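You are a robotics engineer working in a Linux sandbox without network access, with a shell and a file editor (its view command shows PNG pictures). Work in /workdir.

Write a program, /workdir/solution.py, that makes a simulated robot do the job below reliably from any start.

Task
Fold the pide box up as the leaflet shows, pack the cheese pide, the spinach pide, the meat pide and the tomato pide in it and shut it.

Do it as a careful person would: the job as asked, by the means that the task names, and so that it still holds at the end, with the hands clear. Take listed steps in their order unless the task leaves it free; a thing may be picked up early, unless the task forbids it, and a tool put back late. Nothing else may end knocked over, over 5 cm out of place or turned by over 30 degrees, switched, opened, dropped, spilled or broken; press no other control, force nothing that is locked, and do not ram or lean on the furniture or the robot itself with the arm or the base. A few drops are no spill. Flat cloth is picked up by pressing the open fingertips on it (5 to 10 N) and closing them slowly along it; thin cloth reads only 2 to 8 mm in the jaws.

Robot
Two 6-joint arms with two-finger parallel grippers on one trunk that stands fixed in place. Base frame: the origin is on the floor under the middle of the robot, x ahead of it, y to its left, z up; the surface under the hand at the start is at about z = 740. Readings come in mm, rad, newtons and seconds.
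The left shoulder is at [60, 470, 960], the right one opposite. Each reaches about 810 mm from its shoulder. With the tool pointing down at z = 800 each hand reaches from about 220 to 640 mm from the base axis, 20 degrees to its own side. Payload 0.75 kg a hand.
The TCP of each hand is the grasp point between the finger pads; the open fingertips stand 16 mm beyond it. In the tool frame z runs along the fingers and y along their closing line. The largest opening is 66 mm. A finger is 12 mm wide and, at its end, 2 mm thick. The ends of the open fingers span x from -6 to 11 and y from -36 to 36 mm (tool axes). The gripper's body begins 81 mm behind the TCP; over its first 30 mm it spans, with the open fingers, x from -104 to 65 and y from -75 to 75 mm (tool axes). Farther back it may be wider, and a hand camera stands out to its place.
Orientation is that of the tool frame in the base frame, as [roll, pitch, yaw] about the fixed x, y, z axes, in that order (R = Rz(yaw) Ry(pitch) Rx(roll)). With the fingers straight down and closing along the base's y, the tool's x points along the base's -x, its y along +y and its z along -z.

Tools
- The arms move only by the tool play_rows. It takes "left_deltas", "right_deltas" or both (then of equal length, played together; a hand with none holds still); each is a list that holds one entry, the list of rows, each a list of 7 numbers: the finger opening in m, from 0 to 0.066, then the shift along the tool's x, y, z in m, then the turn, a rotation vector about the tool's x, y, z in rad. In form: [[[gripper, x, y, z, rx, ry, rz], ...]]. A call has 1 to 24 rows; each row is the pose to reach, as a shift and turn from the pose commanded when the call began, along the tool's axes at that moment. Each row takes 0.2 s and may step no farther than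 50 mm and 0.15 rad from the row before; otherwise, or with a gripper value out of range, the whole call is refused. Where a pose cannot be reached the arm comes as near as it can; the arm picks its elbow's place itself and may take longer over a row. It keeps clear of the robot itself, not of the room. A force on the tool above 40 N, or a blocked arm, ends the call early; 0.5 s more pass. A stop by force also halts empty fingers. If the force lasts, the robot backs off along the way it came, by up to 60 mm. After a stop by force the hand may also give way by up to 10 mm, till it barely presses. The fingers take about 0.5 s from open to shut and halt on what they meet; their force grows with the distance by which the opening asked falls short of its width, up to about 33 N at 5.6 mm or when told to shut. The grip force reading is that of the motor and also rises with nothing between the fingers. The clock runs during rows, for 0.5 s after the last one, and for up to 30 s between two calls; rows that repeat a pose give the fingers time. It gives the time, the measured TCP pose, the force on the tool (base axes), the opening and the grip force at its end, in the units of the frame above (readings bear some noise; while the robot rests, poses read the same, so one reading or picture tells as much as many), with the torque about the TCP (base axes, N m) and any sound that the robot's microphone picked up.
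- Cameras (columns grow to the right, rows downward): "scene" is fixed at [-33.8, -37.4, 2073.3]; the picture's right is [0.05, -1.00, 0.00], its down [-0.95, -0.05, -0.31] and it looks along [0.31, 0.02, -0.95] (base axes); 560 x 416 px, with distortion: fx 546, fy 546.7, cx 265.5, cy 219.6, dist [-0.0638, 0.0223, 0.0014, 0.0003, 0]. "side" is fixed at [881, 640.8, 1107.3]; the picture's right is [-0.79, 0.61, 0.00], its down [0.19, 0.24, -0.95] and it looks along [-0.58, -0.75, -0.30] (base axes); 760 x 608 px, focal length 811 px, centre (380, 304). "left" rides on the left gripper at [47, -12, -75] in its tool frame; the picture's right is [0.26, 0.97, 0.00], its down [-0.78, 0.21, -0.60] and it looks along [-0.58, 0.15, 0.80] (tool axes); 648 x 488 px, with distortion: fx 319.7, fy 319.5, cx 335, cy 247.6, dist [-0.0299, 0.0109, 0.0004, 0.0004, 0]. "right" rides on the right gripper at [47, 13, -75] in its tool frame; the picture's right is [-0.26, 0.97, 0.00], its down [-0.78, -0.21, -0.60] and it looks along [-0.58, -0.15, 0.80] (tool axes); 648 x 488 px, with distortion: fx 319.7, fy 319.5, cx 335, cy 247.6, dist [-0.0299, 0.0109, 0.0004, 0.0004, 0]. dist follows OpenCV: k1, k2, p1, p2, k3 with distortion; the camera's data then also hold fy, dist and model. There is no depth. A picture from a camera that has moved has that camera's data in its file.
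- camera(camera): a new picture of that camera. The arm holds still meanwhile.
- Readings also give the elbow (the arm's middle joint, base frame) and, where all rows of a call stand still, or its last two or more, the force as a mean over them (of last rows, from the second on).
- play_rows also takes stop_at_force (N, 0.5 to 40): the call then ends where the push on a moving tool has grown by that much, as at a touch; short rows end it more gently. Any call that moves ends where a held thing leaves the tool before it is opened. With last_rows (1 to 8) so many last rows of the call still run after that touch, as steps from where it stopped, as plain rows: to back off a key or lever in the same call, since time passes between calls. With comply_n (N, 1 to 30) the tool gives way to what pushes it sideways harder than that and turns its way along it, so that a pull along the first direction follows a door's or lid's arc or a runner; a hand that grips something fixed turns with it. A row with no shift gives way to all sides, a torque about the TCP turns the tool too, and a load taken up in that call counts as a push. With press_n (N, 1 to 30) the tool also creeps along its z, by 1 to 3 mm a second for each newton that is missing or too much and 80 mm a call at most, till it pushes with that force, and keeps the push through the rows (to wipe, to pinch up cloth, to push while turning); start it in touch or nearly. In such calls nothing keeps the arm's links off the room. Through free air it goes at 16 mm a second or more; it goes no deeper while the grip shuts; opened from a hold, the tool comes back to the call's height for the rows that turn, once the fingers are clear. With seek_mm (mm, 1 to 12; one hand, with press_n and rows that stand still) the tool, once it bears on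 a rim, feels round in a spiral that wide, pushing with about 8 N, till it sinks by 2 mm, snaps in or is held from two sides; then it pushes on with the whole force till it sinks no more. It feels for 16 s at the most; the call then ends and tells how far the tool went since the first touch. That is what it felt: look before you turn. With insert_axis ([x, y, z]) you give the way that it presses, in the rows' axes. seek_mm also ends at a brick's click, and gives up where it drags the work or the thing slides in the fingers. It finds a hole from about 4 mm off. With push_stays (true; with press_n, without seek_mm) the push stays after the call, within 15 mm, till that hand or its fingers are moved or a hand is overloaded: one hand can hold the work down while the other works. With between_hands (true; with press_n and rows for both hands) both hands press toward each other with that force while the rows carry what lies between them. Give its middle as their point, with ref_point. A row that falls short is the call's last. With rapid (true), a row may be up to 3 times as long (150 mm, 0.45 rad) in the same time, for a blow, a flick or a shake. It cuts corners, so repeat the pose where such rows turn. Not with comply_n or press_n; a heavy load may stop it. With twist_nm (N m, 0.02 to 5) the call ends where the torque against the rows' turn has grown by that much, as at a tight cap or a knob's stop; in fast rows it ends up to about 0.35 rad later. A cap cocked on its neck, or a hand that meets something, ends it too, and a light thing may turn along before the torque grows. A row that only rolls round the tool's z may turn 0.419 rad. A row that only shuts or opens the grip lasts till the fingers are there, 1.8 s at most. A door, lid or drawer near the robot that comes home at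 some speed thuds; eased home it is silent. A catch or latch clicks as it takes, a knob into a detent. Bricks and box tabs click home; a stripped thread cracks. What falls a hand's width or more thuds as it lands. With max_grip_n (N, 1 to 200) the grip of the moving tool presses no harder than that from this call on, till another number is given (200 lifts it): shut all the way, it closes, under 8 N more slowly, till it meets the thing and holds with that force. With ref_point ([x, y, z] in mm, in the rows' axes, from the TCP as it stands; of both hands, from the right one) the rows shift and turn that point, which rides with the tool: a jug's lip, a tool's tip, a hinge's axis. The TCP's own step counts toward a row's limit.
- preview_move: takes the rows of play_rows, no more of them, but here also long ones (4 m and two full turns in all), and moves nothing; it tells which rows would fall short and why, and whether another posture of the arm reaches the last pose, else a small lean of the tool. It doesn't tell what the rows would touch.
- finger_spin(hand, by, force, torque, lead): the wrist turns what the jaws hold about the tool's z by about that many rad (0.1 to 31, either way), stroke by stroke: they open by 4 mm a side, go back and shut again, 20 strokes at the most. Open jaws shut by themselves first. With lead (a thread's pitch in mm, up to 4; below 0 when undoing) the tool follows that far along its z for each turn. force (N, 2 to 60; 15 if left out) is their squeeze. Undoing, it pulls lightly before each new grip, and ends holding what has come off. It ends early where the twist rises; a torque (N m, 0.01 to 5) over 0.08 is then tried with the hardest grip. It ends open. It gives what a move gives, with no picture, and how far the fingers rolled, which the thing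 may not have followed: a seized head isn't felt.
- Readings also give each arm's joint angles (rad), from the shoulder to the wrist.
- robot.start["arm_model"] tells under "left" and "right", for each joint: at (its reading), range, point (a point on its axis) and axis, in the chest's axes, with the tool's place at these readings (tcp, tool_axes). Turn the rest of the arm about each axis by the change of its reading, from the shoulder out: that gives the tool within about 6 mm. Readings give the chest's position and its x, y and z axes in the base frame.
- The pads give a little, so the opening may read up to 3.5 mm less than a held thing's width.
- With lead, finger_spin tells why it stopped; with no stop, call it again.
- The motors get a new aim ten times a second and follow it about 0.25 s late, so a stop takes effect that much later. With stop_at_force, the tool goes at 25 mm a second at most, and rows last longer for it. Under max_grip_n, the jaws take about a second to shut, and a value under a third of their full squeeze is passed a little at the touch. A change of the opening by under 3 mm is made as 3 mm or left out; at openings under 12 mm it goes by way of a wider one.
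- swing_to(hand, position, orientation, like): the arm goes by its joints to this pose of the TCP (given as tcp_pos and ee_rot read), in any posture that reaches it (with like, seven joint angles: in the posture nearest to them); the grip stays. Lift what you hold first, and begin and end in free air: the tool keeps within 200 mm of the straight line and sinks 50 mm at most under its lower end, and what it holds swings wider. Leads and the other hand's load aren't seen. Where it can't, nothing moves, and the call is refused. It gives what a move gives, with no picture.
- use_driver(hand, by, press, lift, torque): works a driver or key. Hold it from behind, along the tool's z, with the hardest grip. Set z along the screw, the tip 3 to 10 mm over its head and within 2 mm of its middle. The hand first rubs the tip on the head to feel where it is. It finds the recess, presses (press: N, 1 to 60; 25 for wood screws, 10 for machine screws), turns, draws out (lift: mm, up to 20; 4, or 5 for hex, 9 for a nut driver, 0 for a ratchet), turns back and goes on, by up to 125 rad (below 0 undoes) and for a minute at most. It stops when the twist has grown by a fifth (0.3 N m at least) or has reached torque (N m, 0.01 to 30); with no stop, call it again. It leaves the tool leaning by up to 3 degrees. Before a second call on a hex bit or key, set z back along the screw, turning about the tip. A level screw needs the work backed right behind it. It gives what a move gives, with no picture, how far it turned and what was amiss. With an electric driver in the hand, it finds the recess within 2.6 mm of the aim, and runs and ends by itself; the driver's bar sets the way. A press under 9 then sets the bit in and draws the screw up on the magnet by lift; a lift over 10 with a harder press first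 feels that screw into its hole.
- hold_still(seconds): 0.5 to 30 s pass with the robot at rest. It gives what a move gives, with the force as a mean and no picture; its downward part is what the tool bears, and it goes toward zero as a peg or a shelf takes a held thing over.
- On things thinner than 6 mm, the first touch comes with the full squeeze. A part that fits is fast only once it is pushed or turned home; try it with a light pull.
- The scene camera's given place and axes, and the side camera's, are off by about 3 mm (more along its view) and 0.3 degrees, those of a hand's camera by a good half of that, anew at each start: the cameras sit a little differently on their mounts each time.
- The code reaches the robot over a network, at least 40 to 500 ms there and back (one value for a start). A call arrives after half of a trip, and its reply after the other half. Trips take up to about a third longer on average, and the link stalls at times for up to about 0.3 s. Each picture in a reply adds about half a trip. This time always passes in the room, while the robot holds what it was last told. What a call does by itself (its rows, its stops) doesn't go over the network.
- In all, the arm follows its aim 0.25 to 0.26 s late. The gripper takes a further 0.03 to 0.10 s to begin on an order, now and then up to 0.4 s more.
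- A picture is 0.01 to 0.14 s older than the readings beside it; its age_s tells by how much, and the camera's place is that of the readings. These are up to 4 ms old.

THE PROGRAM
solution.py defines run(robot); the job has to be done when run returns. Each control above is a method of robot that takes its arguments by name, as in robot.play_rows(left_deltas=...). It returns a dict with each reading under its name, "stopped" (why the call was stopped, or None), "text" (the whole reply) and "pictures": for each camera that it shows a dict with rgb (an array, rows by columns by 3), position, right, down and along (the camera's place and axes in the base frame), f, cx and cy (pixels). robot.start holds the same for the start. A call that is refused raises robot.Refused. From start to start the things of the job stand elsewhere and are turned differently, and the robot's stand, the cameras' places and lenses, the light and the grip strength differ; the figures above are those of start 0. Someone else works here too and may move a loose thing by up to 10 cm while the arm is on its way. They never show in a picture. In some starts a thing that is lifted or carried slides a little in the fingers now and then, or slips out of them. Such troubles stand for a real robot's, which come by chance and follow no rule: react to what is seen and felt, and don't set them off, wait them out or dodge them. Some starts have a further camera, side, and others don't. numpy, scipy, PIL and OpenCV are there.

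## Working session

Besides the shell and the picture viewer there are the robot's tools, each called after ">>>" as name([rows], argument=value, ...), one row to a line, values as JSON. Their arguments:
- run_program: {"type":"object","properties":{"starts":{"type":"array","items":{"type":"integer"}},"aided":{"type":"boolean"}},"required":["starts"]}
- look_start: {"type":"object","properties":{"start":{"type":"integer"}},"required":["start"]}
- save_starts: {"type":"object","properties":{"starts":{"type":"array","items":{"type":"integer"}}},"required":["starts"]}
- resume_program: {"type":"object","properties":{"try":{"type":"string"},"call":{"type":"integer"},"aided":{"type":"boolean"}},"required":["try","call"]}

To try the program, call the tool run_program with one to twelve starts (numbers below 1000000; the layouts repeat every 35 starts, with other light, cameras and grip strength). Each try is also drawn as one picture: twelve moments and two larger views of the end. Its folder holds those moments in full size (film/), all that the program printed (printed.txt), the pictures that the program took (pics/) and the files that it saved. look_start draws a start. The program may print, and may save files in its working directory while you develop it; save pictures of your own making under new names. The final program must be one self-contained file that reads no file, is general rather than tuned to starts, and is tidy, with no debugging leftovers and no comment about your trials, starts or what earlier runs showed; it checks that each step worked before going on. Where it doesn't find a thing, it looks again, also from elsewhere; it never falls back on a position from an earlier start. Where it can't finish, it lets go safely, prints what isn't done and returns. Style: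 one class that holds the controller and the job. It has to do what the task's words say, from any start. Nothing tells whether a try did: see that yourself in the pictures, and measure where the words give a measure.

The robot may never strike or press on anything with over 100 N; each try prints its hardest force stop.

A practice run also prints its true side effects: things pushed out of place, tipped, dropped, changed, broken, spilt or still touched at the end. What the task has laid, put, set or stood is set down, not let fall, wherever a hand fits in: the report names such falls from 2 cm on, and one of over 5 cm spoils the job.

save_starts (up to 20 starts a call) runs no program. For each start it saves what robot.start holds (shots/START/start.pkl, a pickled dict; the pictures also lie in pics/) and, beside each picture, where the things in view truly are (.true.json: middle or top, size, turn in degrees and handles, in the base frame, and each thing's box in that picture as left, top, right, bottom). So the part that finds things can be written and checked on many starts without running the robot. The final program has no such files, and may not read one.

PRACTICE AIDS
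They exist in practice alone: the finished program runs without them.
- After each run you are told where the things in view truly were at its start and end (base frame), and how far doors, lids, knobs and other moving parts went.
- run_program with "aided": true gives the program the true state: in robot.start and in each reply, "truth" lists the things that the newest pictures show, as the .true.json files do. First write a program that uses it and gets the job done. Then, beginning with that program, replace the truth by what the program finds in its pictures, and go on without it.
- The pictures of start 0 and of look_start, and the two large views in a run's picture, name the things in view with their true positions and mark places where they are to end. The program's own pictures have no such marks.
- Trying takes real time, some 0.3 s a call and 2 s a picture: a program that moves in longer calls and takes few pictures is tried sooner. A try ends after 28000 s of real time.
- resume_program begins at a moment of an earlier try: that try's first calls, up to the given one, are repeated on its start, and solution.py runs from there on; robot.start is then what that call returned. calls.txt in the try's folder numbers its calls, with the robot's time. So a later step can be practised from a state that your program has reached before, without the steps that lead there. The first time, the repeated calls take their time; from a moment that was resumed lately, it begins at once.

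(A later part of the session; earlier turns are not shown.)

```bash
cd /workdir/runs/003_start0; ls -R . | head -60; cat calls.txt; head -120 printed.txt
```

```text
.:
calls.txt
film
film.png
pics
printed.txt
solution.py

./film:
00_0s.png
01_0s.png
02_6s.png
03_6s.png
04_11s.png
05_11s.png
06_11s.png
07_11s.png
08_13s.png
09_13s.png
10_13s.png
11_13s.png

./pics:
000_left.json
000_left.png
000_right.json
000_right.png
000_scene.json
000_scene.png
000_side.json
000_side.png
003_left.json
003_left.png
005_left.json
005_left.png
008_left.json
008_left.png
010_left.json
010_left.png
013_scene.json
013_scene.png
014_side.json
014_side.png
016_right.json
016_right.png
017_side.json
017_side.png
018_scene.json
018_scene.png
1 2.1 s play_rows
2 3.6 s play_rows
3 3.7 s camera
4 4.7 s play_rows
5 4.8 s camera
6 5.5 s play_rows
7 5.6 s camera
8 7.8 s play_rows
9 7.8 s camera
10 10.6 s play_rows
11 10.6 s camera
12 10.7 s camera
13 12.5 s play_rows
14 12.5 s camera
15 12.6 s camera
16 12.7 s camera
/workdir/runs/003_start0 ['.link', 'solution.py', 'printed.txt', 'pics'] True 3.13.15 (main, Aug  5 2026, 12:25:43) [GCC 15.3.0]
['Refused', 'start']
cmd right [ 330. -350. 1000.] [-3.142  0.    -3.142]
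time_s: 2.1
left_tcp_pos: [337.0, 108.4, 1029.1]
left_ee_rot: [3.133, -0.009, 3.14]
left_wrist_force: [-0.4, 1.4, -0.5]
left_torque: [-0.03, -0.04, -0.01]
left_finger_gap: 66.0
left_grasp_force: 0.1
left_joint angles: [0.916, 0.347, 0.0, 1.199, 0.002, 1.607, 0.913]
left_elbow: [156.0, 344.8, 1221.9]
right_tcp_pos: [330.7, -348.6, 995.2]
right_ee_rot: [-3.141, -0.017, -3.14]
right_wrist_force: [2.6, 2.1, 1.4]
right_torque: [-0.04, 0.1, 0.01]
right_finger_gap: 66.0
right_grasp_force: 0.0
right_joint angles: [0.417, -0.169, 0.0, 1.977, 0.007, 1.349, 0.414]
right_elbow: [68.0, -467.1, 1266.0]
right joints allow a turn about the tool's z of: [2.618, -3.316]
chest position: [-0.0, -0.0, 960.1]
chest axes: [[1.0, 0.0, 0.0], [0.0, 1.0, 0.0], [0.0, 0.0, 1.0]]
[]
cmd left [520.  80. 980.] [3.142 0.349 3.142]
time_s: 3.6
left_tcp_pos: [513.9, 81.1, 982.5]
left_ee_rot: [-3.138, 0.337, -3.141]
left_wrist_force: [-6.1, 5.4, -1.8]
left_torque: [0.07, 0.13, 0.04]
left_finger_gap: 66.0
left_grasp_force: 0.2
left_joint angles: [0.785, 0.764, 0.0, 0.686, -0.234, 1.449, 0.785]
left_elbow: [237.2, 292.9, 1135.2]
right_tcp_pos: [330.7, -349.4, 994.8]
right_ee_rot: [3.14, -0.015, -3.141]
right_wrist_force: [4.1, 1.4, 1.1]
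right_torque: [-0.07, 0.07, -0.04]
right_finger_gap: 66.0
right_grasp_force: 0.1
right_joint angles: [0.414, -0.171, 0.0, 1.981, 0.009, 1.346, 0.412]
right_elbow: [67.1, -466.8, 1266.0]
left joints allow a turn about the tool's z of: [3.84, -2.269]
chest position: [-0.0, -0.0, 960.1]
chest axes: [[1.0, 0.0, 0.0], [0.0, 1.0, 0.0], [0.0, 0.0, 1.0]]
[]
taken dict_keys(['stopped', 'text', 'taken', 'truth', 'pictures'])
cmd left [580.  60. 960.] [-3.142  0.349 -3.142]
time_s: 4.7
left_tcp_pos: [539.5, 73.3, 975.9]
left_ee_rot: [-3.135, 0.349, -3.141]
left_wrist_force: [-2.7, 3.9, -0.4]
left_torque: [-0.05, -0.09, 0.0]
left_finger_gap: 66.0
left_grasp_force: 0.0
left_joint angles: [0.766, 0.995, 0.0, 0.272, -0.234, 1.613, 0.723]
left_elbow: [264.8, 272.9, 1074.1]
left hand out of reach, approached as far as the arm can: row 1 (row 1: the arm is stretched; short by 11.0 mm and 0.0 rad)
right_tcp_pos: [330.6, -349.5, 994.8]
right_ee_rot: [3.14, -0.015, -3.141]
right_wrist_force: [3.2, 2.2, 0.0]
right_torque: [-0.04, 0.02, 0.0]
right_finger_gap: 66.0
right_grasp_force: 0.1
right_joint angles: [0.414, -0.171, 0.0, 1.983, 0.009, 1.346, 0.412]
right_elbow: [67.1, -466.8, 1266.0]
left joints allow a turn about the tool's z of: [3.665, -2.269]
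chest position: [-0.0, -0.0, 960.1]
chest axes: [[1.0, 0.0, 0.0], [0.0, 1.0, 0.0], [0.0, 0.0, 1.0]]
[]
cmd left [560. -20. 950.] [-3.142  0.349 -3.142]
time_s: 5.5
left_tcp_pos: [539.9, 73.1, 974.9]
left_ee_rot: [-3.135, 0.349, -3.139]
left_wrist_force: [-2.1, 2.6, 0.2]
left_torque: [-0.05, -0.09, -0.05]
left_finger_gap: 66.0
left_grasp_force: 0.0
left_joint angles: [0.766, 1.009, 0.0, 0.246, -0.234, 1.623, 0.723]
left_elbow: [266.0, 272.0, 1069.0]
left hand out of reach, approached as far as the arm can: row 1 (row 1: the arm is stretched; short by 26.0 mm and 0.0 rad)
right_tcp_pos: [330.5, -349.5, 994.8]
right_ee_rot: [3.14, -0.015, -3.141]
right_wrist_force: [2.7, 1.6, -0.4]
right_torque: [-0.04, -0.02, -0.02]
right_finger_gap: 66.0
right_grasp_force: 0.0
right_joint angles: [0.414, -0.171, 0.0, 1.983, 0.009, 1.346, 0.412]
right_elbow: [67.1, -466.8, 1266.0]
left joints allow a turn about the tool's z of: [3.665, -2.269]
chest position: [-0.0, -0.0, 960.1]
chest axes: [[1.0, 0.0, 0.0], [0.0, 1.0, 0.0], [0.0, 0.0, 1.0]]
[]
cmd left [330.   0. 950.] [ 3.142 -0.524  3.142]
time_s: 7.8
left_tcp_pos: [311.1, 90.2, 960.4]
left_ee_rot: [3.128, -0.532, -3.133]
left_wrist_force: [3.7, -4.9, 0.6]
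left_torque: [-0.04, -0.05, 0.03]
left_finger_gap: 66.0
left_grasp_force: 0.0
left_joint angles: [0.826, 0.616, 0.0, 1.08, 0.387, 1.813, 0.852]
left_elbow: [210.9, 306.9, 1170.0]
right_tcp_pos: [330.4, -349.6, 994.9]
right_ee_rot: [3.14, -0.015, -3.141]
right_wrist_force: [3.2, 1.2, 0.5]
right_torque: [0.01, 0.05, 0.01]
right_finger_gap: 66.0
right_grasp_force: 0.1
right_joint angles: [0.414, -0.173, 0.0, 1.983, 0.009, 1.346, 0.412]
right_elbow: [67.1, -466.8, 1266.0]
left joints allow a turn about the tool's z of: [3.84, -2.094]
chest position: [-0.0, -0.0, 960.1]
chest axes: [[1.0, 0.0, 0.0], [0.0, 1.0, 0.0], [0.0, 0.0, 1.0]]
[]
cmd left [ 300.  400. 1000.] [-3.142  0.    -3.142]
time_s: 10.6
left_tcp_pos: [277.5, 489.8, 1018.4]
left_ee_rot: [-3.119, -0.016, 3.14]
left_wrist_force: [3.7, 1.1, 1.5]
```

View /workdir/runs/003_start0/film.png

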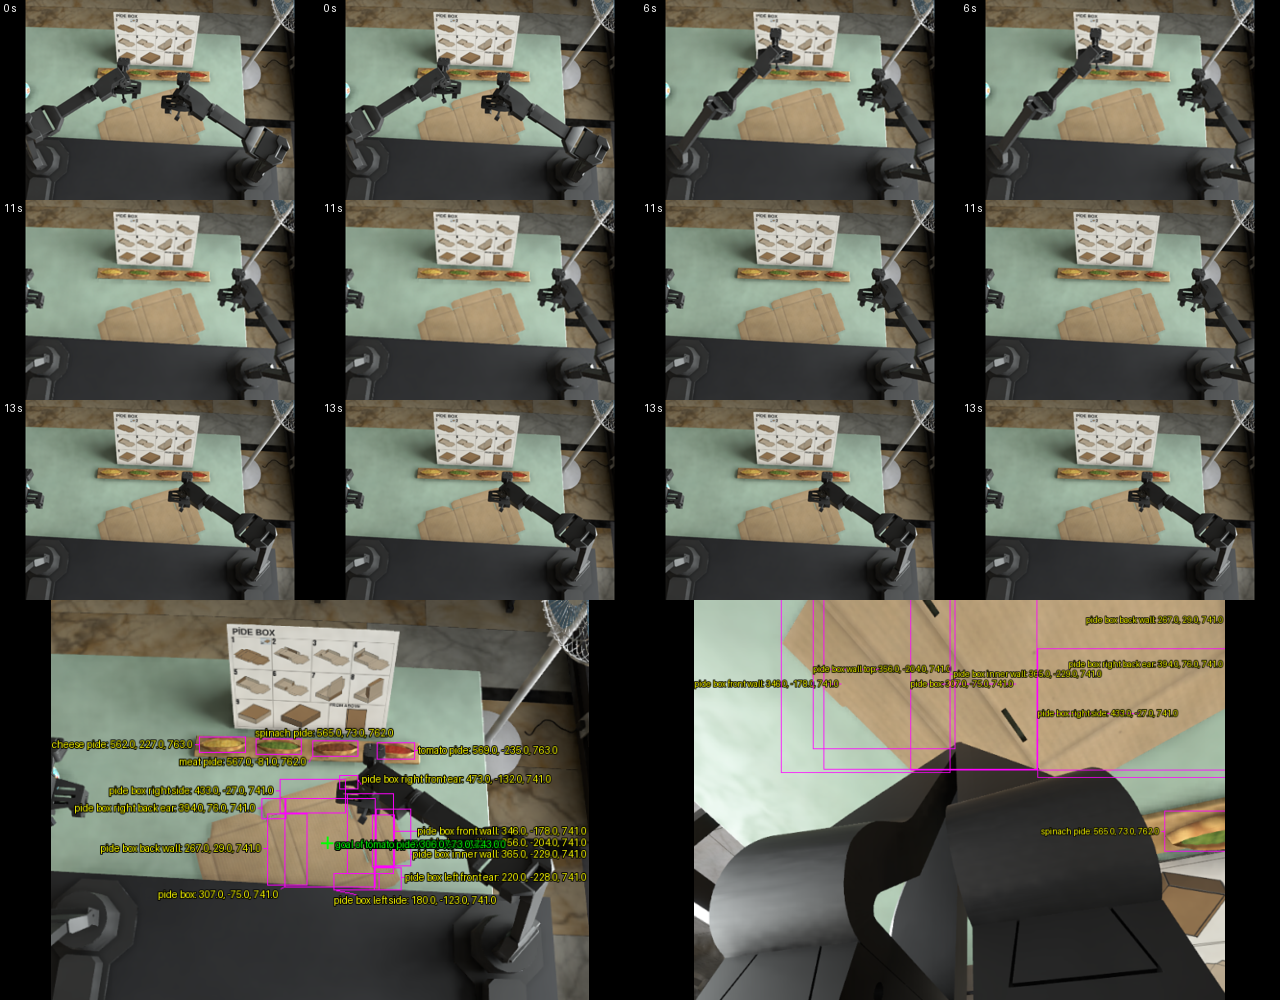

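```bash
cd /workdir/runs/003_start0/pics; python3 -c "
from PIL import Image
im=Image.open('005_left.png').rotate(180).resize((1296,976),Image.LANCZOS); im.save('/tmp/v.png')
im=Image.open('010_left.png').resize((1296,976),Image.LANCZOS); im.save('/tmp/v2.png')
im=Image.open('014_side.png').resize((1520,1216),Image.LANCZOS); im.save('/tmp/v3.png')
"
```

```text
(no output)
```

View /tmp/v.png

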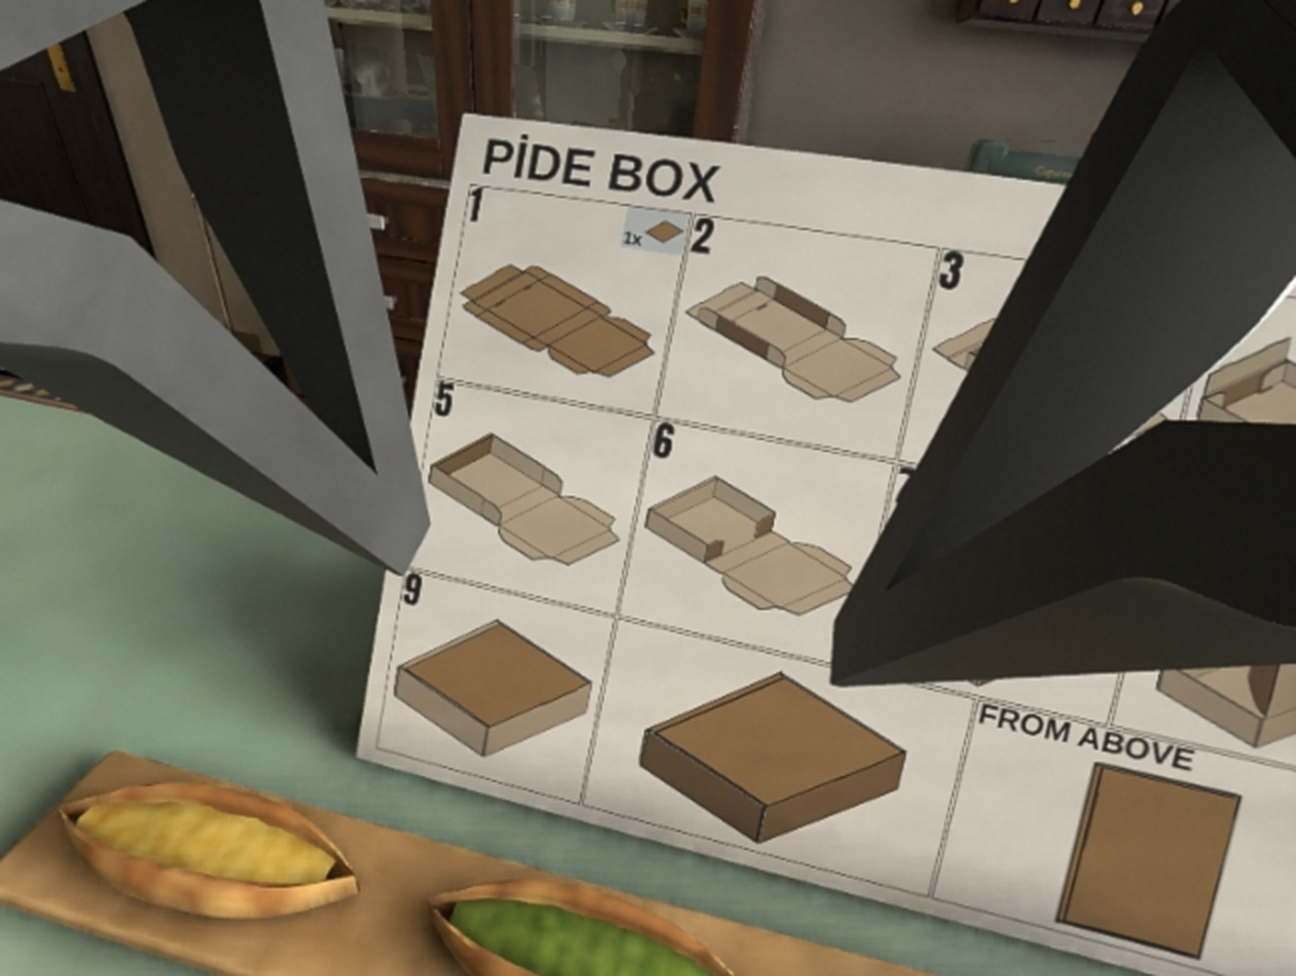

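View /tmp/v2.png

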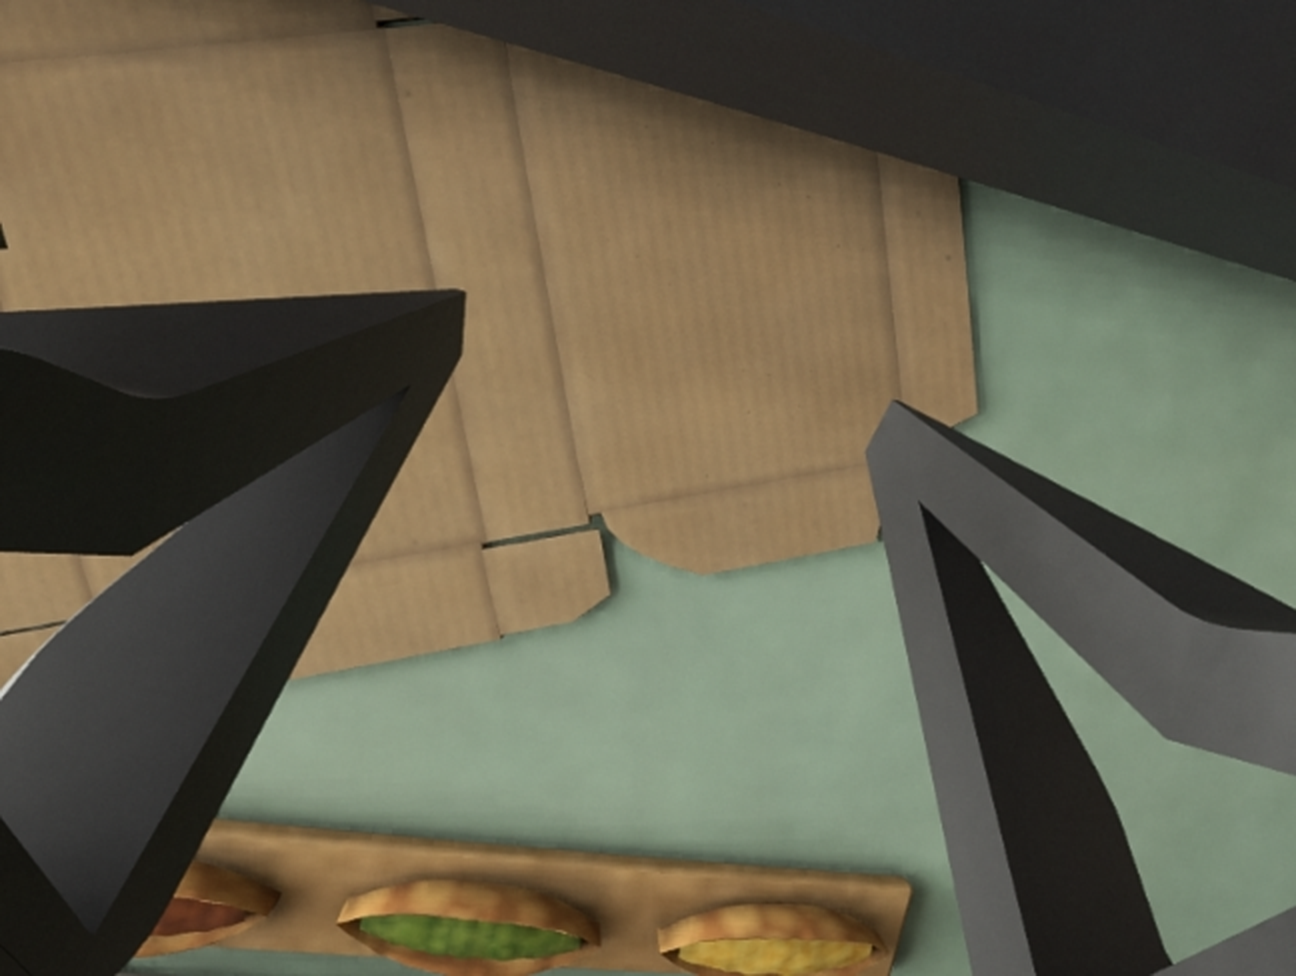

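View /tmp/v3.png

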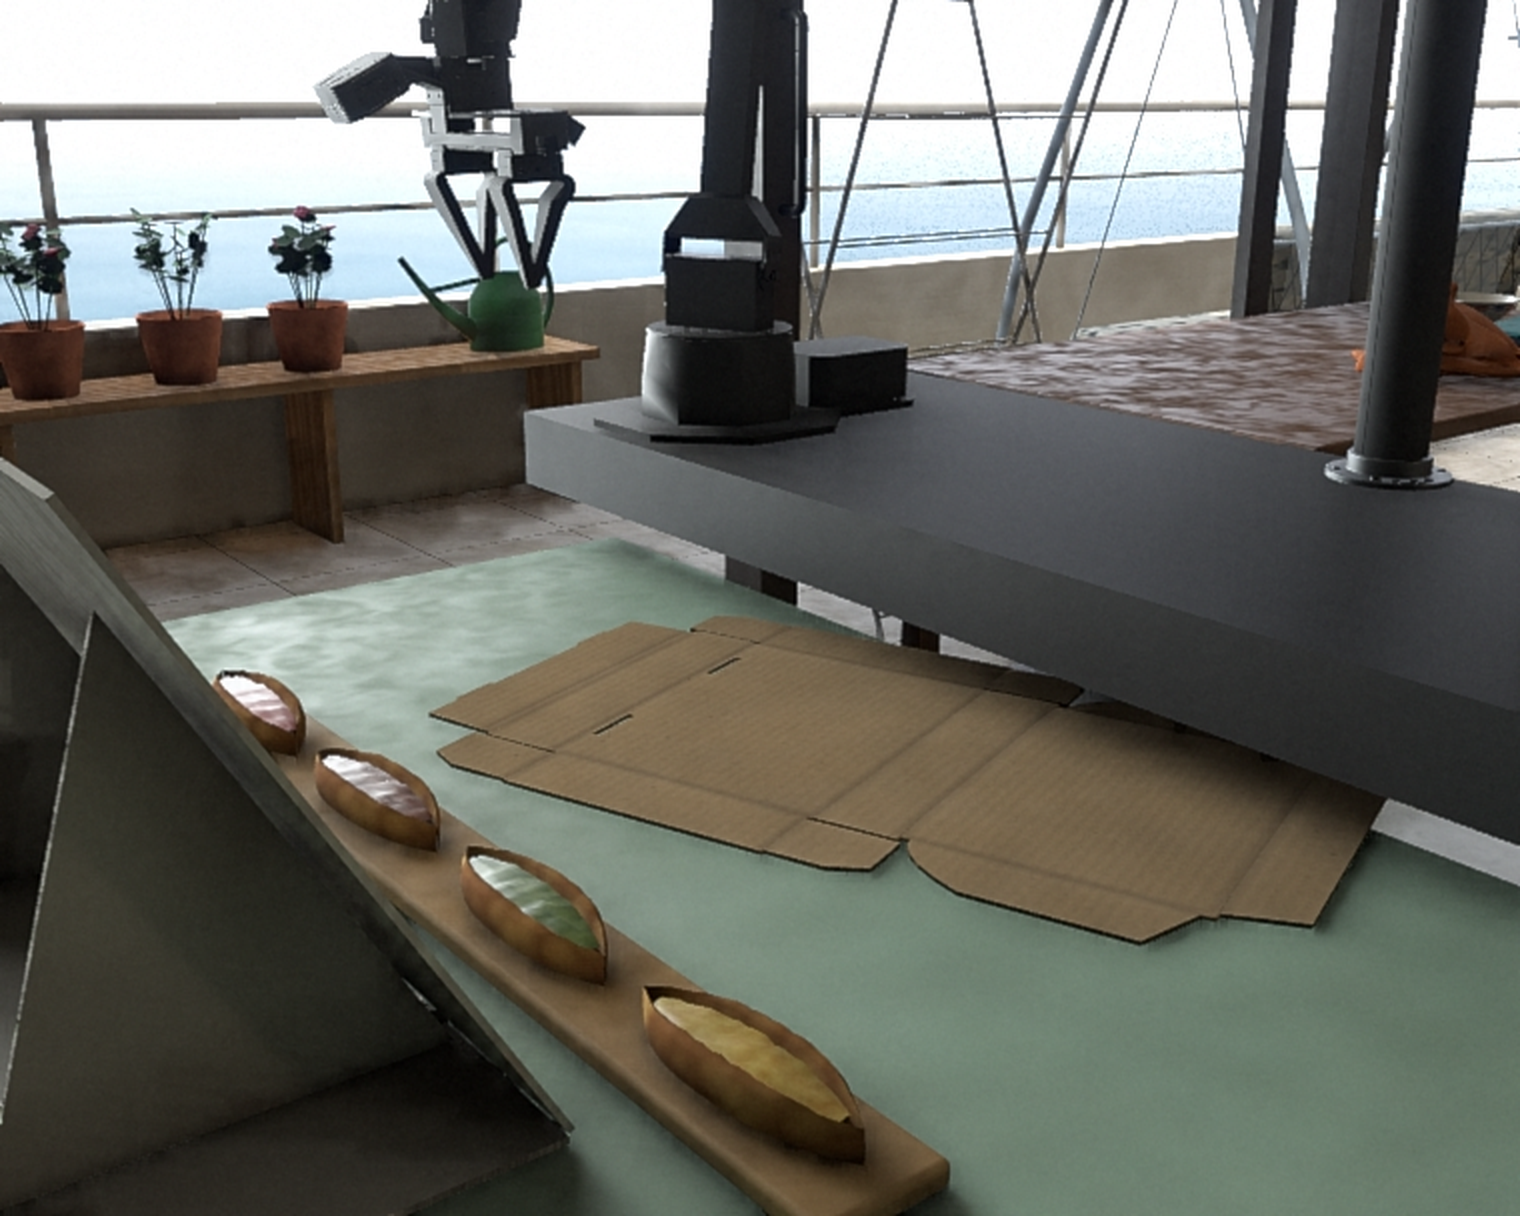

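```bash
mkdir -p /workdir/dev; cd /workdir/dev; cat > util.py <<'E'
import numpy as np, json, pickle, cv2, glob, os
from scipy.spatial.transform import Rotation as Rot
np.set_printoptions(precision=2,suppress=True,linewidth=200)
def Rm(rpy): return Rot.from_euler('xyz',rpy).as_matrix()
def Rz(a): return Rot.from_euler('z',a,degrees=True).as_matrix()
def Ry(a): return Rot.from_euler('y',a,degrees=True).as_matrix()
def Rx(a): return Rot.from_euler('x',a,degrees=True).as_matrix()
def loadpic(path):
    c=json.load(open(path[:-4]+'.json')); c['rgb']=cv2.imread(path)[:,:,::-1].copy(); return c
def camRt(c):
    R=np.array([c['right'],c['down'],c['along']],float).T
    u,s,vt=np.linalg.svd(R); return u@vt,np.array(c['position'],float)
def proj(c,P,Rt=None):
    R,t=Rt if Rt is not None else camRt(c)
    Q=(np.asarray(P,float)-t)@R
    x=Q[...,0]/Q[...,2]; y=Q[...,1]/Q[...,2]
    d=c.get('dist'); 
    if d is not None:
        r2=x*x+y*y; k=1+d[0]*r2+d[1]*r2*r2
        x,y=x*k+2*d[2]*x*y+d[3]*(r2+2*x*x), y*k+d[2]*(r2+2*y*y)+2*d[3]*x*y
    return np.stack([c['f']*x+c['cx'],c.get('fy',c['f'])*y+c['cy']],-1)
def ray(c,uv,Rt=None):
    R,t=Rt if Rt is not None else camRt(c)
    K=np.array([[c['f'],0,c['cx']],[0,c.get('fy',c['f']),c['cy']],[0,0,1]])
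    n=cv2.undistortPoints(np.array(uv,float).reshape(-1,1,2),K,np.array(c.get('dist',[0]*5),float)).reshape(-1,2)
    return t,np.c_[n,np.ones(len(n))]@R.T
def onplane(c,uv,z,Rt=None):
    t,d=ray(c,uv,Rt); return t+d*((z-t[2])/d[:,2])[:,None]
def truth(s):
    T={}
    for f in glob.glob(f'/workdir/shots/{s}/pics/*.true.json'):
        for t in json.load(open(f))['things']: T[t['name']]=t
    return T
LOC={'right back ear':(135.5,110.5),'left back ear':(-135.5,110.5),'right lid wing':(125.5,219.7),'left lid wing':(-125.5,219.7),'back wall':(0,110.8),'lid':(0,216.3),'right side':(135.6,0),'left side':(-135.6,0),'front wall':(0,-110.6),'lid flap':(0,317.6),'left front ear':(-135.5,-112.4),'right front ear':(135.5,-112.4),'wall top':(0,-138.2),'inner wall':(0,-165)}
def boxpose(T):
    A=[(0,0)];B=[T['pide box']['centre'][:2]]
    for n,l in LOC.items():
        if 'pide box '+n in T: A.append(l);B.append(T['pide box '+n]['centre'][:2])
    A=np.array(A,float);B=np.array(B);a=A-A.mean(0);b=B-B.mean(0)
    yaw=np.degrees(np.arctan2((a[:,0]*b[:,1]-a[:,1]*b[:,0]).sum(),(a*b).sum())) if len(A)>2 else T['pide box']['yaw']
    c=B.mean(0)-Rz(yaw)[:2,:2]@A.mean(0)
    return c,yaw
def rectify(c,org,yaw,xr,yr,s,z=743,Rt=None):
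    X,Y=np.meshgrid(np.arange(xr[1],xr[0],-1/s),np.arange(yr[1],yr[0],-1/s),indexing='ij')
    P=np.stack([X,Y,X*0],-1)@Rz(yaw).T+[org[0],org[1],z]
    uv=proj(c,P,Rt).astype(np.float32)
    return cv2.remap(c['rgb'],uv[...,0],uv[...,1],cv2.INTER_CUBIC)
def save(p,im): cv2.imwrite(p,np.ascontiguousarray(im[:,:,::-1]))
E
python3 - <<'E'
from util import *
c=loadpic('/workdir/runs/003_start0/pics/010_left.png')
# crease crossings picked in the 2x picture
uv=np.array([[378,27],[484,546],[590,524],[500,638],[890,460],[2,248]])/2
print(onplane(c,uv,743))
o,y=boxpose(truth(0)); print(o,y)
print((onplane(c,uv,743)-[*o,743])@Rz(y))
c=loadpic('/workdir/runs/003_start0/pics/014_side.png')
save('/tmp/v.png',rectify(c,o,y,(-200,200),(-230,370),2.5))
E
```

```text
[[ 164.12  -40.62  743.  ]
 [ 377.25   46.68  743.  ]
 [ 356.89   93.41  743.  ]
 [ 420.34   62.6   743.  ]
 [ 293.99  235.57  743.  ]
 [ 292.2  -168.62  743.  ]]
[306.69 -74.93] 20.8001153263206
[[-121.1    82.71    0.  ]
 [ 109.14   88.63    0.  ]
 [ 106.7   139.55    0.  ]
 [ 155.08   88.21    0.  ]
 [  98.39  294.78    0.  ]
 [ -46.81  -82.44    0.  ]]
```

View /tmp/v.png

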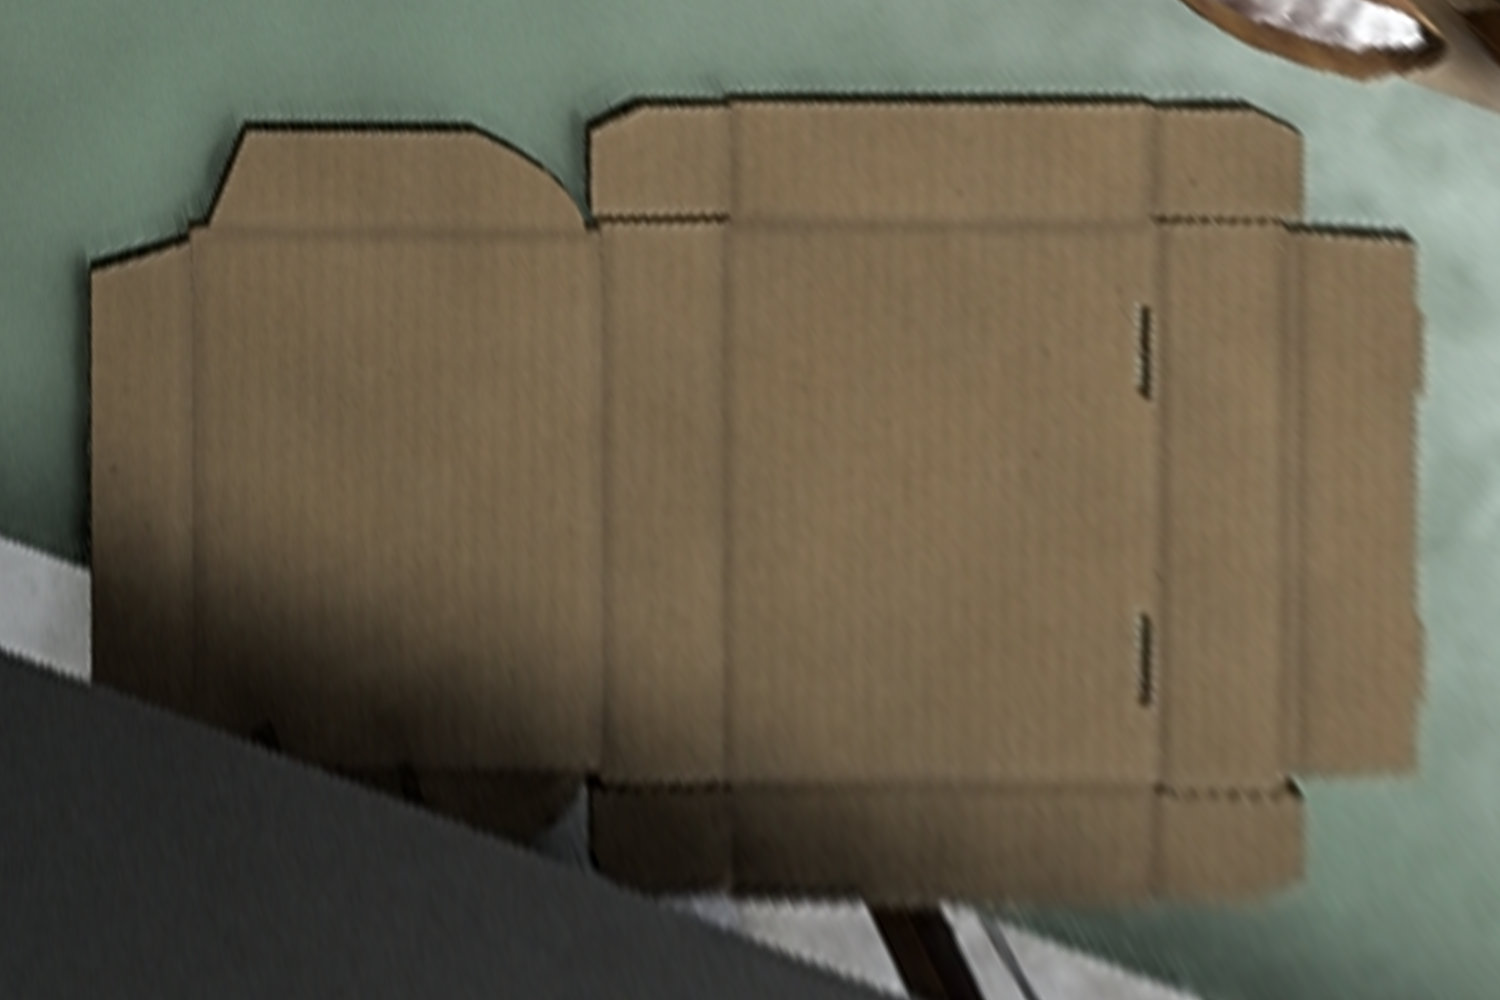

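```bash
cd /workdir/dev; python3 - <<'E'
from util import *
c=loadpic('/workdir/runs/003_start0/pics/014_side.png'); s=loadpic('/workdir/runs/003_start0/pics/013_scene.png')
# stand front top edge: intersect side rays with planes x=const, compare with scene
for x in (140,150,160,170,180,190,200):
    t,d=ray(c,np.array([[525,412],[527,485],[1519,712],[1519,838]])/2); P=t+d*((x-t[0])/d[:,0])[:,None]; print(x,P.round(0).tolist())
for z in (870,880,890,900):
    print(z,onplane(s,[[100,288],[400,302]],z).tolist())
# top-down composite of several starts in the base frame
ims=[]
for k in (2,6,14,16,17,20,21,29,30,13,1,24):
    c=loadpic(f'/workdir/shots/{k}/pics/000_scene.png')
    im=rectify(c,(0,0),0,(0,900),(-550,550),0.5,z=740).copy()
    for x in range(0,900,100): cv2.line(im,(0,int((900-x)*.5)),(20,int((900-x)*.5)),(255,0,0),1)
    cv2.putText(im,str(k),(25,20),0,.7,(255,255,0),2); ims.append(im)
save('/tmp/v.png',np.vstack([np.hstack(ims[i:i+4]) for i in (0,4,8)]))
E
```

```text
140 [[140.0, -676.0, 822.0], [140.0, -679.0, 752.0], [140.0, 285.0, 820.0], [140.0, 294.0, 756.0]]
150 [[150.0, -658.0, 826.0], [150.0, -661.0, 757.0], [150.0, 290.0, 824.0], [150.0, 299.0, 761.0]]
160 [[160.0, -641.0, 830.0], [160.0, -643.0, 762.0], [160.0, 294.0, 828.0], [160.0, 304.0, 766.0]]
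170 [[170.0, -623.0, 834.0], [170.0, -625.0, 766.0], [170.0, 299.0, 832.0], [170.0, 308.0, 770.0]]
180 [[180.0, -605.0, 838.0], [180.0, -607.0, 771.0], [180.0, 304.0, 835.0], [180.0, 313.0, 775.0]]
190 [[190.0, -587.0, 841.0], [190.0, -590.0, 776.0], [190.0, 309.0, 839.0], [190.0, 318.0, 780.0]]
200 [[200.0, -570.0, 845.0], [200.0, -572.0, 781.0], [200.0, 314.0, 843.0], [200.0, 322.0, 785.0]]
870 [[171.68795602490394, 345.0562235328768, 870.0], [177.13755415317013, -324.5684487312609, 870.0]]
880 [[169.980252575848, 341.8778289219495, 880.0], [175.38456193050604, -322.18194122082076, 880.0]]
890 [[168.272549126792, 338.69943431102223, 890.0], [173.63156970784195, -319.7954337103806, 890.0]]
900 [[166.56484567773606, 335.521039700095, 900.0], [171.87857748517786, -317.4089261999405, 900.0]]
```

View /tmp/v.png

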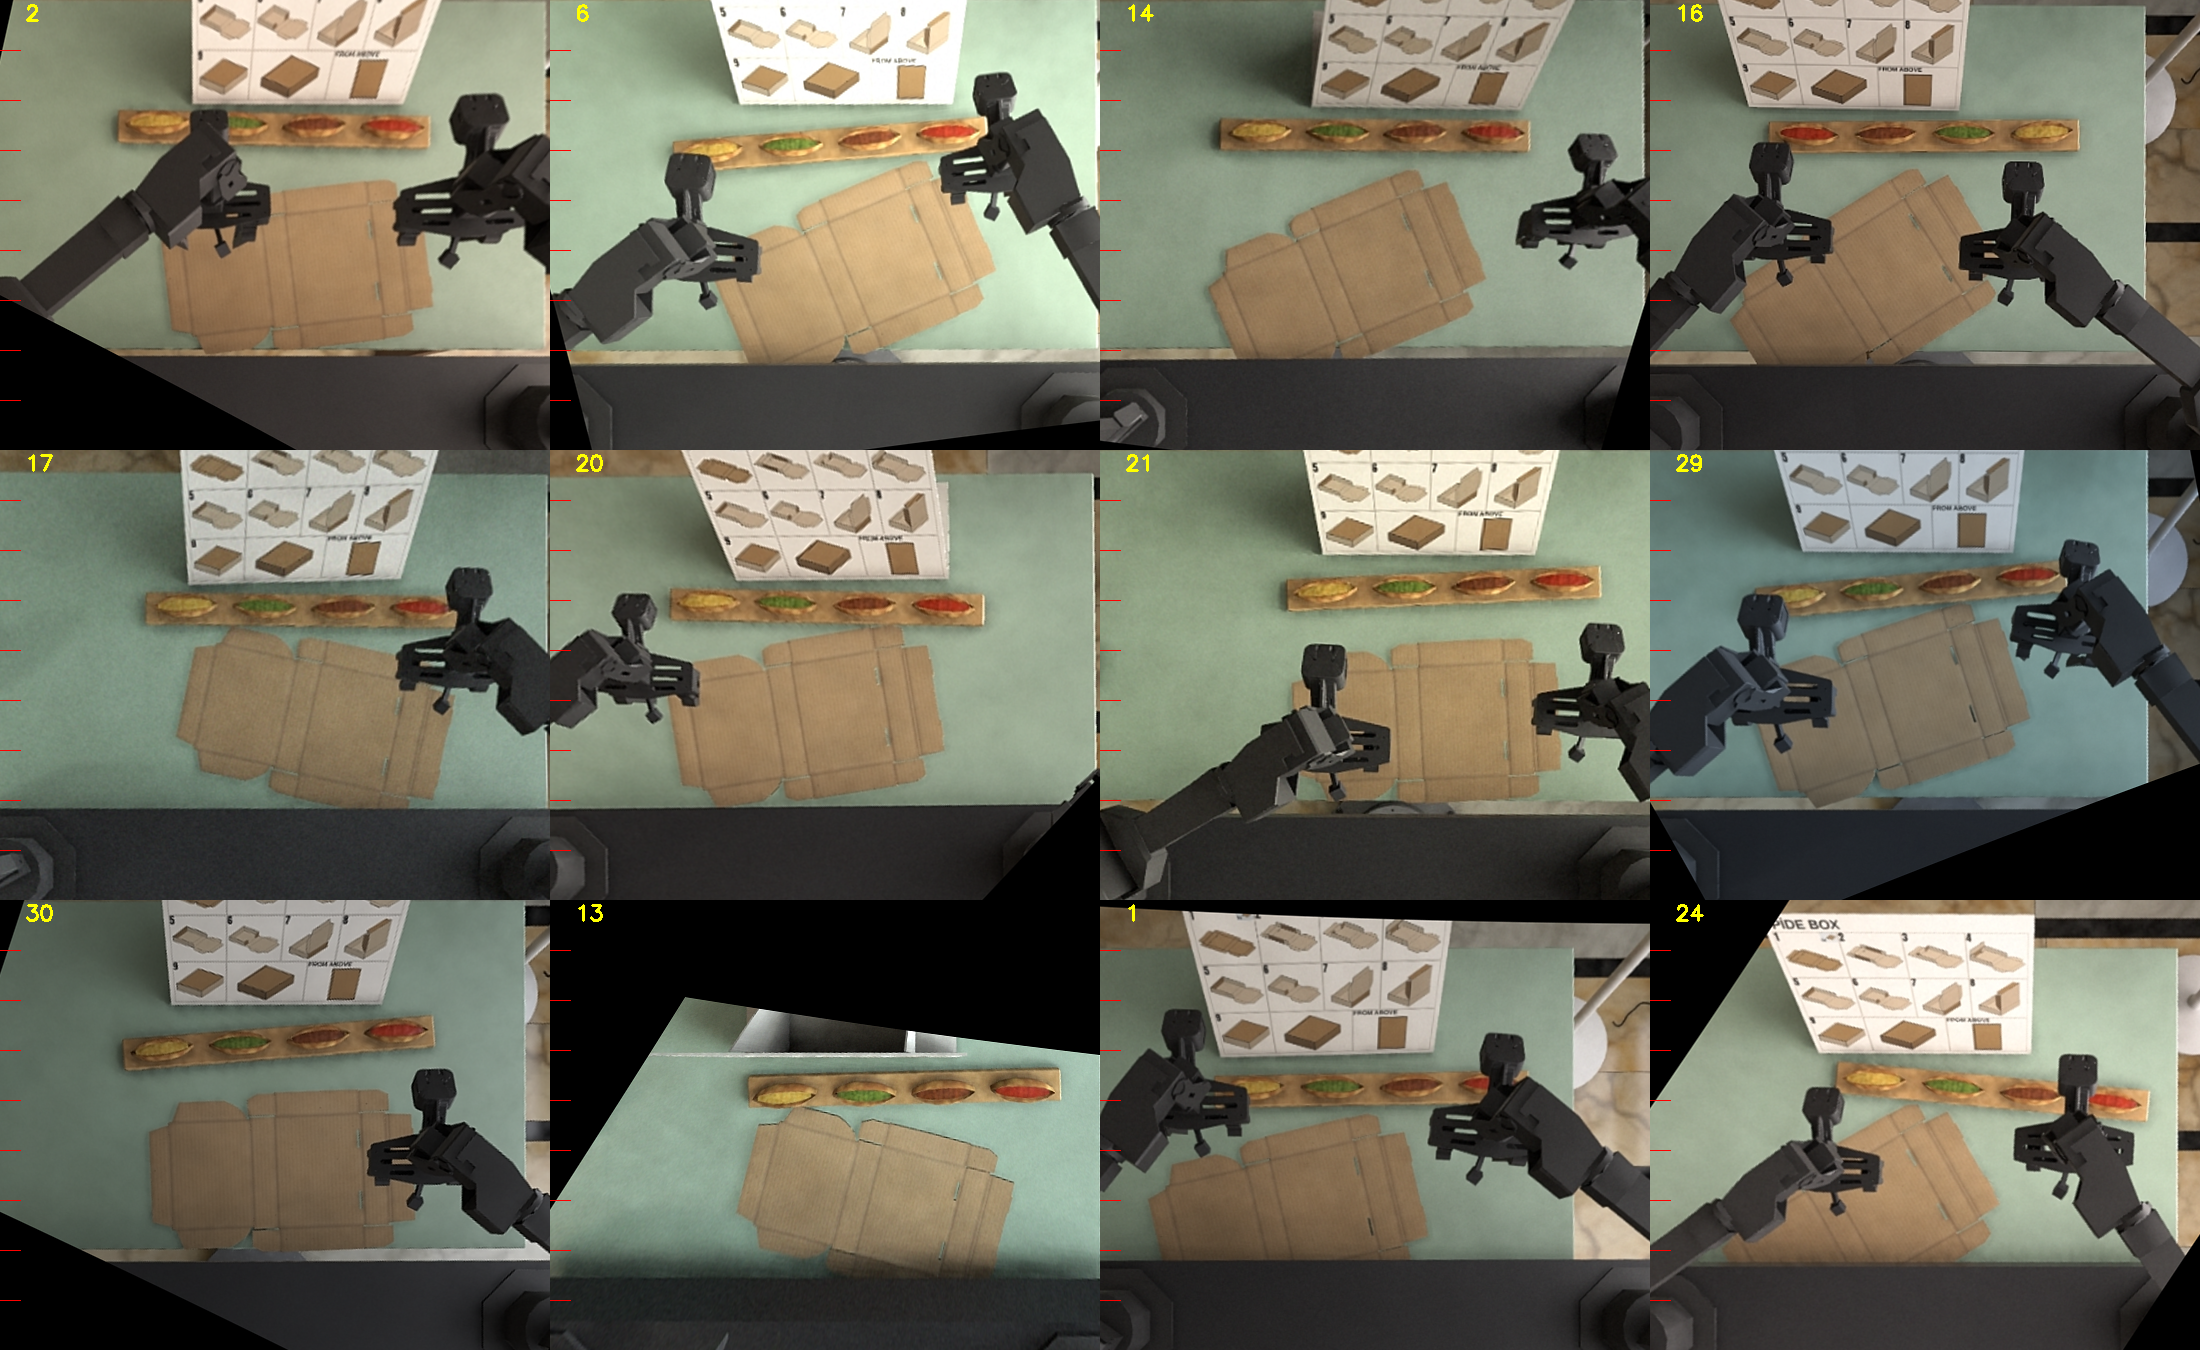

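```bash
cd /workdir/dev; cat > core0.py <<'E'
import numpy as np, time, json, pickle
from scipy.spatial.transform import Rotation as Rot
np.set_printoptions(precision=1,suppress=True,linewidth=200)
def Rm(rpy): return Rot.from_euler('xyz',rpy).as_matrix()
def Rz(a): return Rot.from_euler('z',a,degrees=True).as_matrix()
def Ry(a): return Rot.from_euler('y',a,degrees=True).as_matrix()
def Rx(a): return Rot.from_euler('x',a,degrees=True).as_matrix()
def rv(R): return Rot.from_matrix(R).as_rotvec()
def ex(v): return Rot.from_rotvec(v).as_matrix()
def V(*a): return np.array(a,float)
DOWN=np.diag([-1.,1,-1])
H=('left','right')
class Arms:
    def __init__(s,robot,state=None):
        s.robot=robot; s.r=robot.start; s.log=[]
        s.cmd={h:s.pose(h) for h in H}; s.g={h:66. for h in H}
        s.truth={t['name']:t for t in (s.r.get('truth') or [])}
        s.n=0
    def pose(s,h): return np.array(s.r[h+'_tcp_pos']),Rm(s.r[h+'_ee_rot'])
    def force(s,h): return np.array(s.r[h+'_wrist_force'])
    def play(s,paths,**kw):
        n=max(len(p) for p in paths.values())
        paths={h:list(p)+[p[-1]]*(n-len(p)) for h,p in paths.items()}
        for i in range(0,n,24):
            a={}
            for h,p in paths.items():
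                p0,R0=s.cmd[h]
                a[h+'_deltas']=[[[float(np.clip(g,0,66))/1000,*(R0.T@(q-p0)/1000),*rv(R0.T@R)] for q,R,g in p[i:i+24]]]
                q,R,g=p[i:i+24][-1]; s.cmd[h]=(np.array(q,float),R); s.g[h]=g
            s.r=s.robot.play_rows(**a,**kw); s.n+=1
            s.log.append(({h:s.cmd[h] for h in H},{k:v for k,v in s.r.items() if k not in('pictures','truth','text')}))
            extra=[l for l in s.r['text'].split('\n') if not l.split(':')[0] in s.r and 'allow a turn' not in l]
            if extra or s.r['stopped']: print('   !!',s.r['stopped'],extra)
            if s.r['stopped'] or 'out of reach' in s.r['text']:
                for h in paths: s.cmd[h]=s.pose(h)
                return False
        return True
    def line(s,h,pts,v=40,w=0.13,start=None):
        p0,R0=(start or s.cmd[h])[:2]; g0=s.g[h] if start is None else start[2]; out=[]
        for p,R,g in pts:
            p=np.array(p,float); R=R0 if R is None else R; g=g0 if g is None else g
            d=rv(R0.T@R); n=int(max(1,np.ceil(np.linalg.norm(p-p0)/v),np.ceil(np.linalg.norm(d)/w)))
            out+=[(p0+(p-p0)*(i+1)/n,R0@ex(d*(i+1)/n),g0+(g-g0)*(i+1)/n) for i in range(n)]
            p0,R0,g0=p,R,g
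        return out
    def go(s,h,p,R=None,g=None,v=40,hold=0,**kw):
        L=s.line(h,[(p,R,g)],v); return s.play({h:L+[L[-1]]*hold},**kw)
    def show(s,h,tag=''):
        p,R=s.pose(h); c,C=s.cmd[h]
        print(f'[{s.n}] t={s.r["time_s"]} {tag} {h} cmd',c,'meas',p,'d',p-c,'rot',np.degrees(rv(R@C.T)),'F',s.force(h),'T',np.round(s.r[h+'_torque'],2).tolist(),'gap',s.r[h+'_finger_gap'],'gf',s.r[h+'_grasp_force'])
    def look(s,c):
        r=s.robot.camera(camera=c); s.n+=1
        s.seen={t['name']:t for t in (r.get('truth') or [])}; s.truth.update(s.seen)
        return r['pictures'][c]
    def angles(s,c='scene'):
        s.look(c); b=s.seen.get('pide box')
        print(f'[{s.n}] box',(b['centre'],b['yaw'],b['tilt']) if b else None,{n[9:]:t['now'] for n,t in s.seen.items() if 'now' in t and abs(t['now'])>0.6})
E
cat > ../solution.py <<'E'
import sys; sys.path.insert(0,'/workdir/dev')
from core0 import *
def run(robot):
    t0=time.time()
    a=Arms(robot)
    print(robot.preview_move(right_deltas=[[[0.066,0,0,0.1,0,0,0],[0.066,0.2,0,0.2,0,0,0]]])['text'])
    a.go('left',[350,250,1000],DOWN)
    h='right'
    a.go(h,[350,-300,900],DOWN,0); a.show(h)
    a.go(h,[350,-300,775],v=20); a.show(h)
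    for z in (770,766,762,760,758,756,754,752,750,748,745,742,738,742,746,750,754,758,762,766,770):
        a.go(h,[350,-300,z],hold=2); a.show(h)
    a.go(h,[350,-300,800]); a.show(h)
    for d in ([1,0,0],[0,1,0],[0,0,1]):
        for k in (1,2,3,4,6,8,12,20,18,16,14,12,10,6,0):
            a.go(h,V(350,-300,800)+k*V(*d),hold=2); a.show(h)
    print('real',time.time()-t0)
    a.go(h,[350,-300,748],stop_at_force=5); print(a.r['text']); a.show(h)
    a.go(h,a.cmd[h][0]+[0,0,30],hold=2); a.show(h)
    r=robot.swing_to(hand=h,position=[350,-300,800],orientation=[np.pi,0,np.pi]); print(r['text']); a.r=r; a.cmd[h]=(V(350,-300,800),DOWN); a.show(h)
    a.go(h,[350,-300,800],hold=3); a.show(h)
    a.go(h,[350,-200,900],g=66)
    a.go(h,[380,-60,900],DOWN)
    a.go('left',[380,130,930],Rz(-90)@Ry(-30)@DOWN); a.show('left'); a.show(h)
    a.look('left'); a.look('side')
    a.go(h,[380,-60,900],Rz(90)@DOWN); a.show(h)
    a.look('left'); a.look('side')
    a.go(h,[380,-60,900],g=0,hold=3); a.show(h)
    a.look('left'); a.look('side')
    print('real',time.time()-t0)
    pickle.dump(a.log,open('log.pkl','wb'))
E
```

```text
(no output)
```

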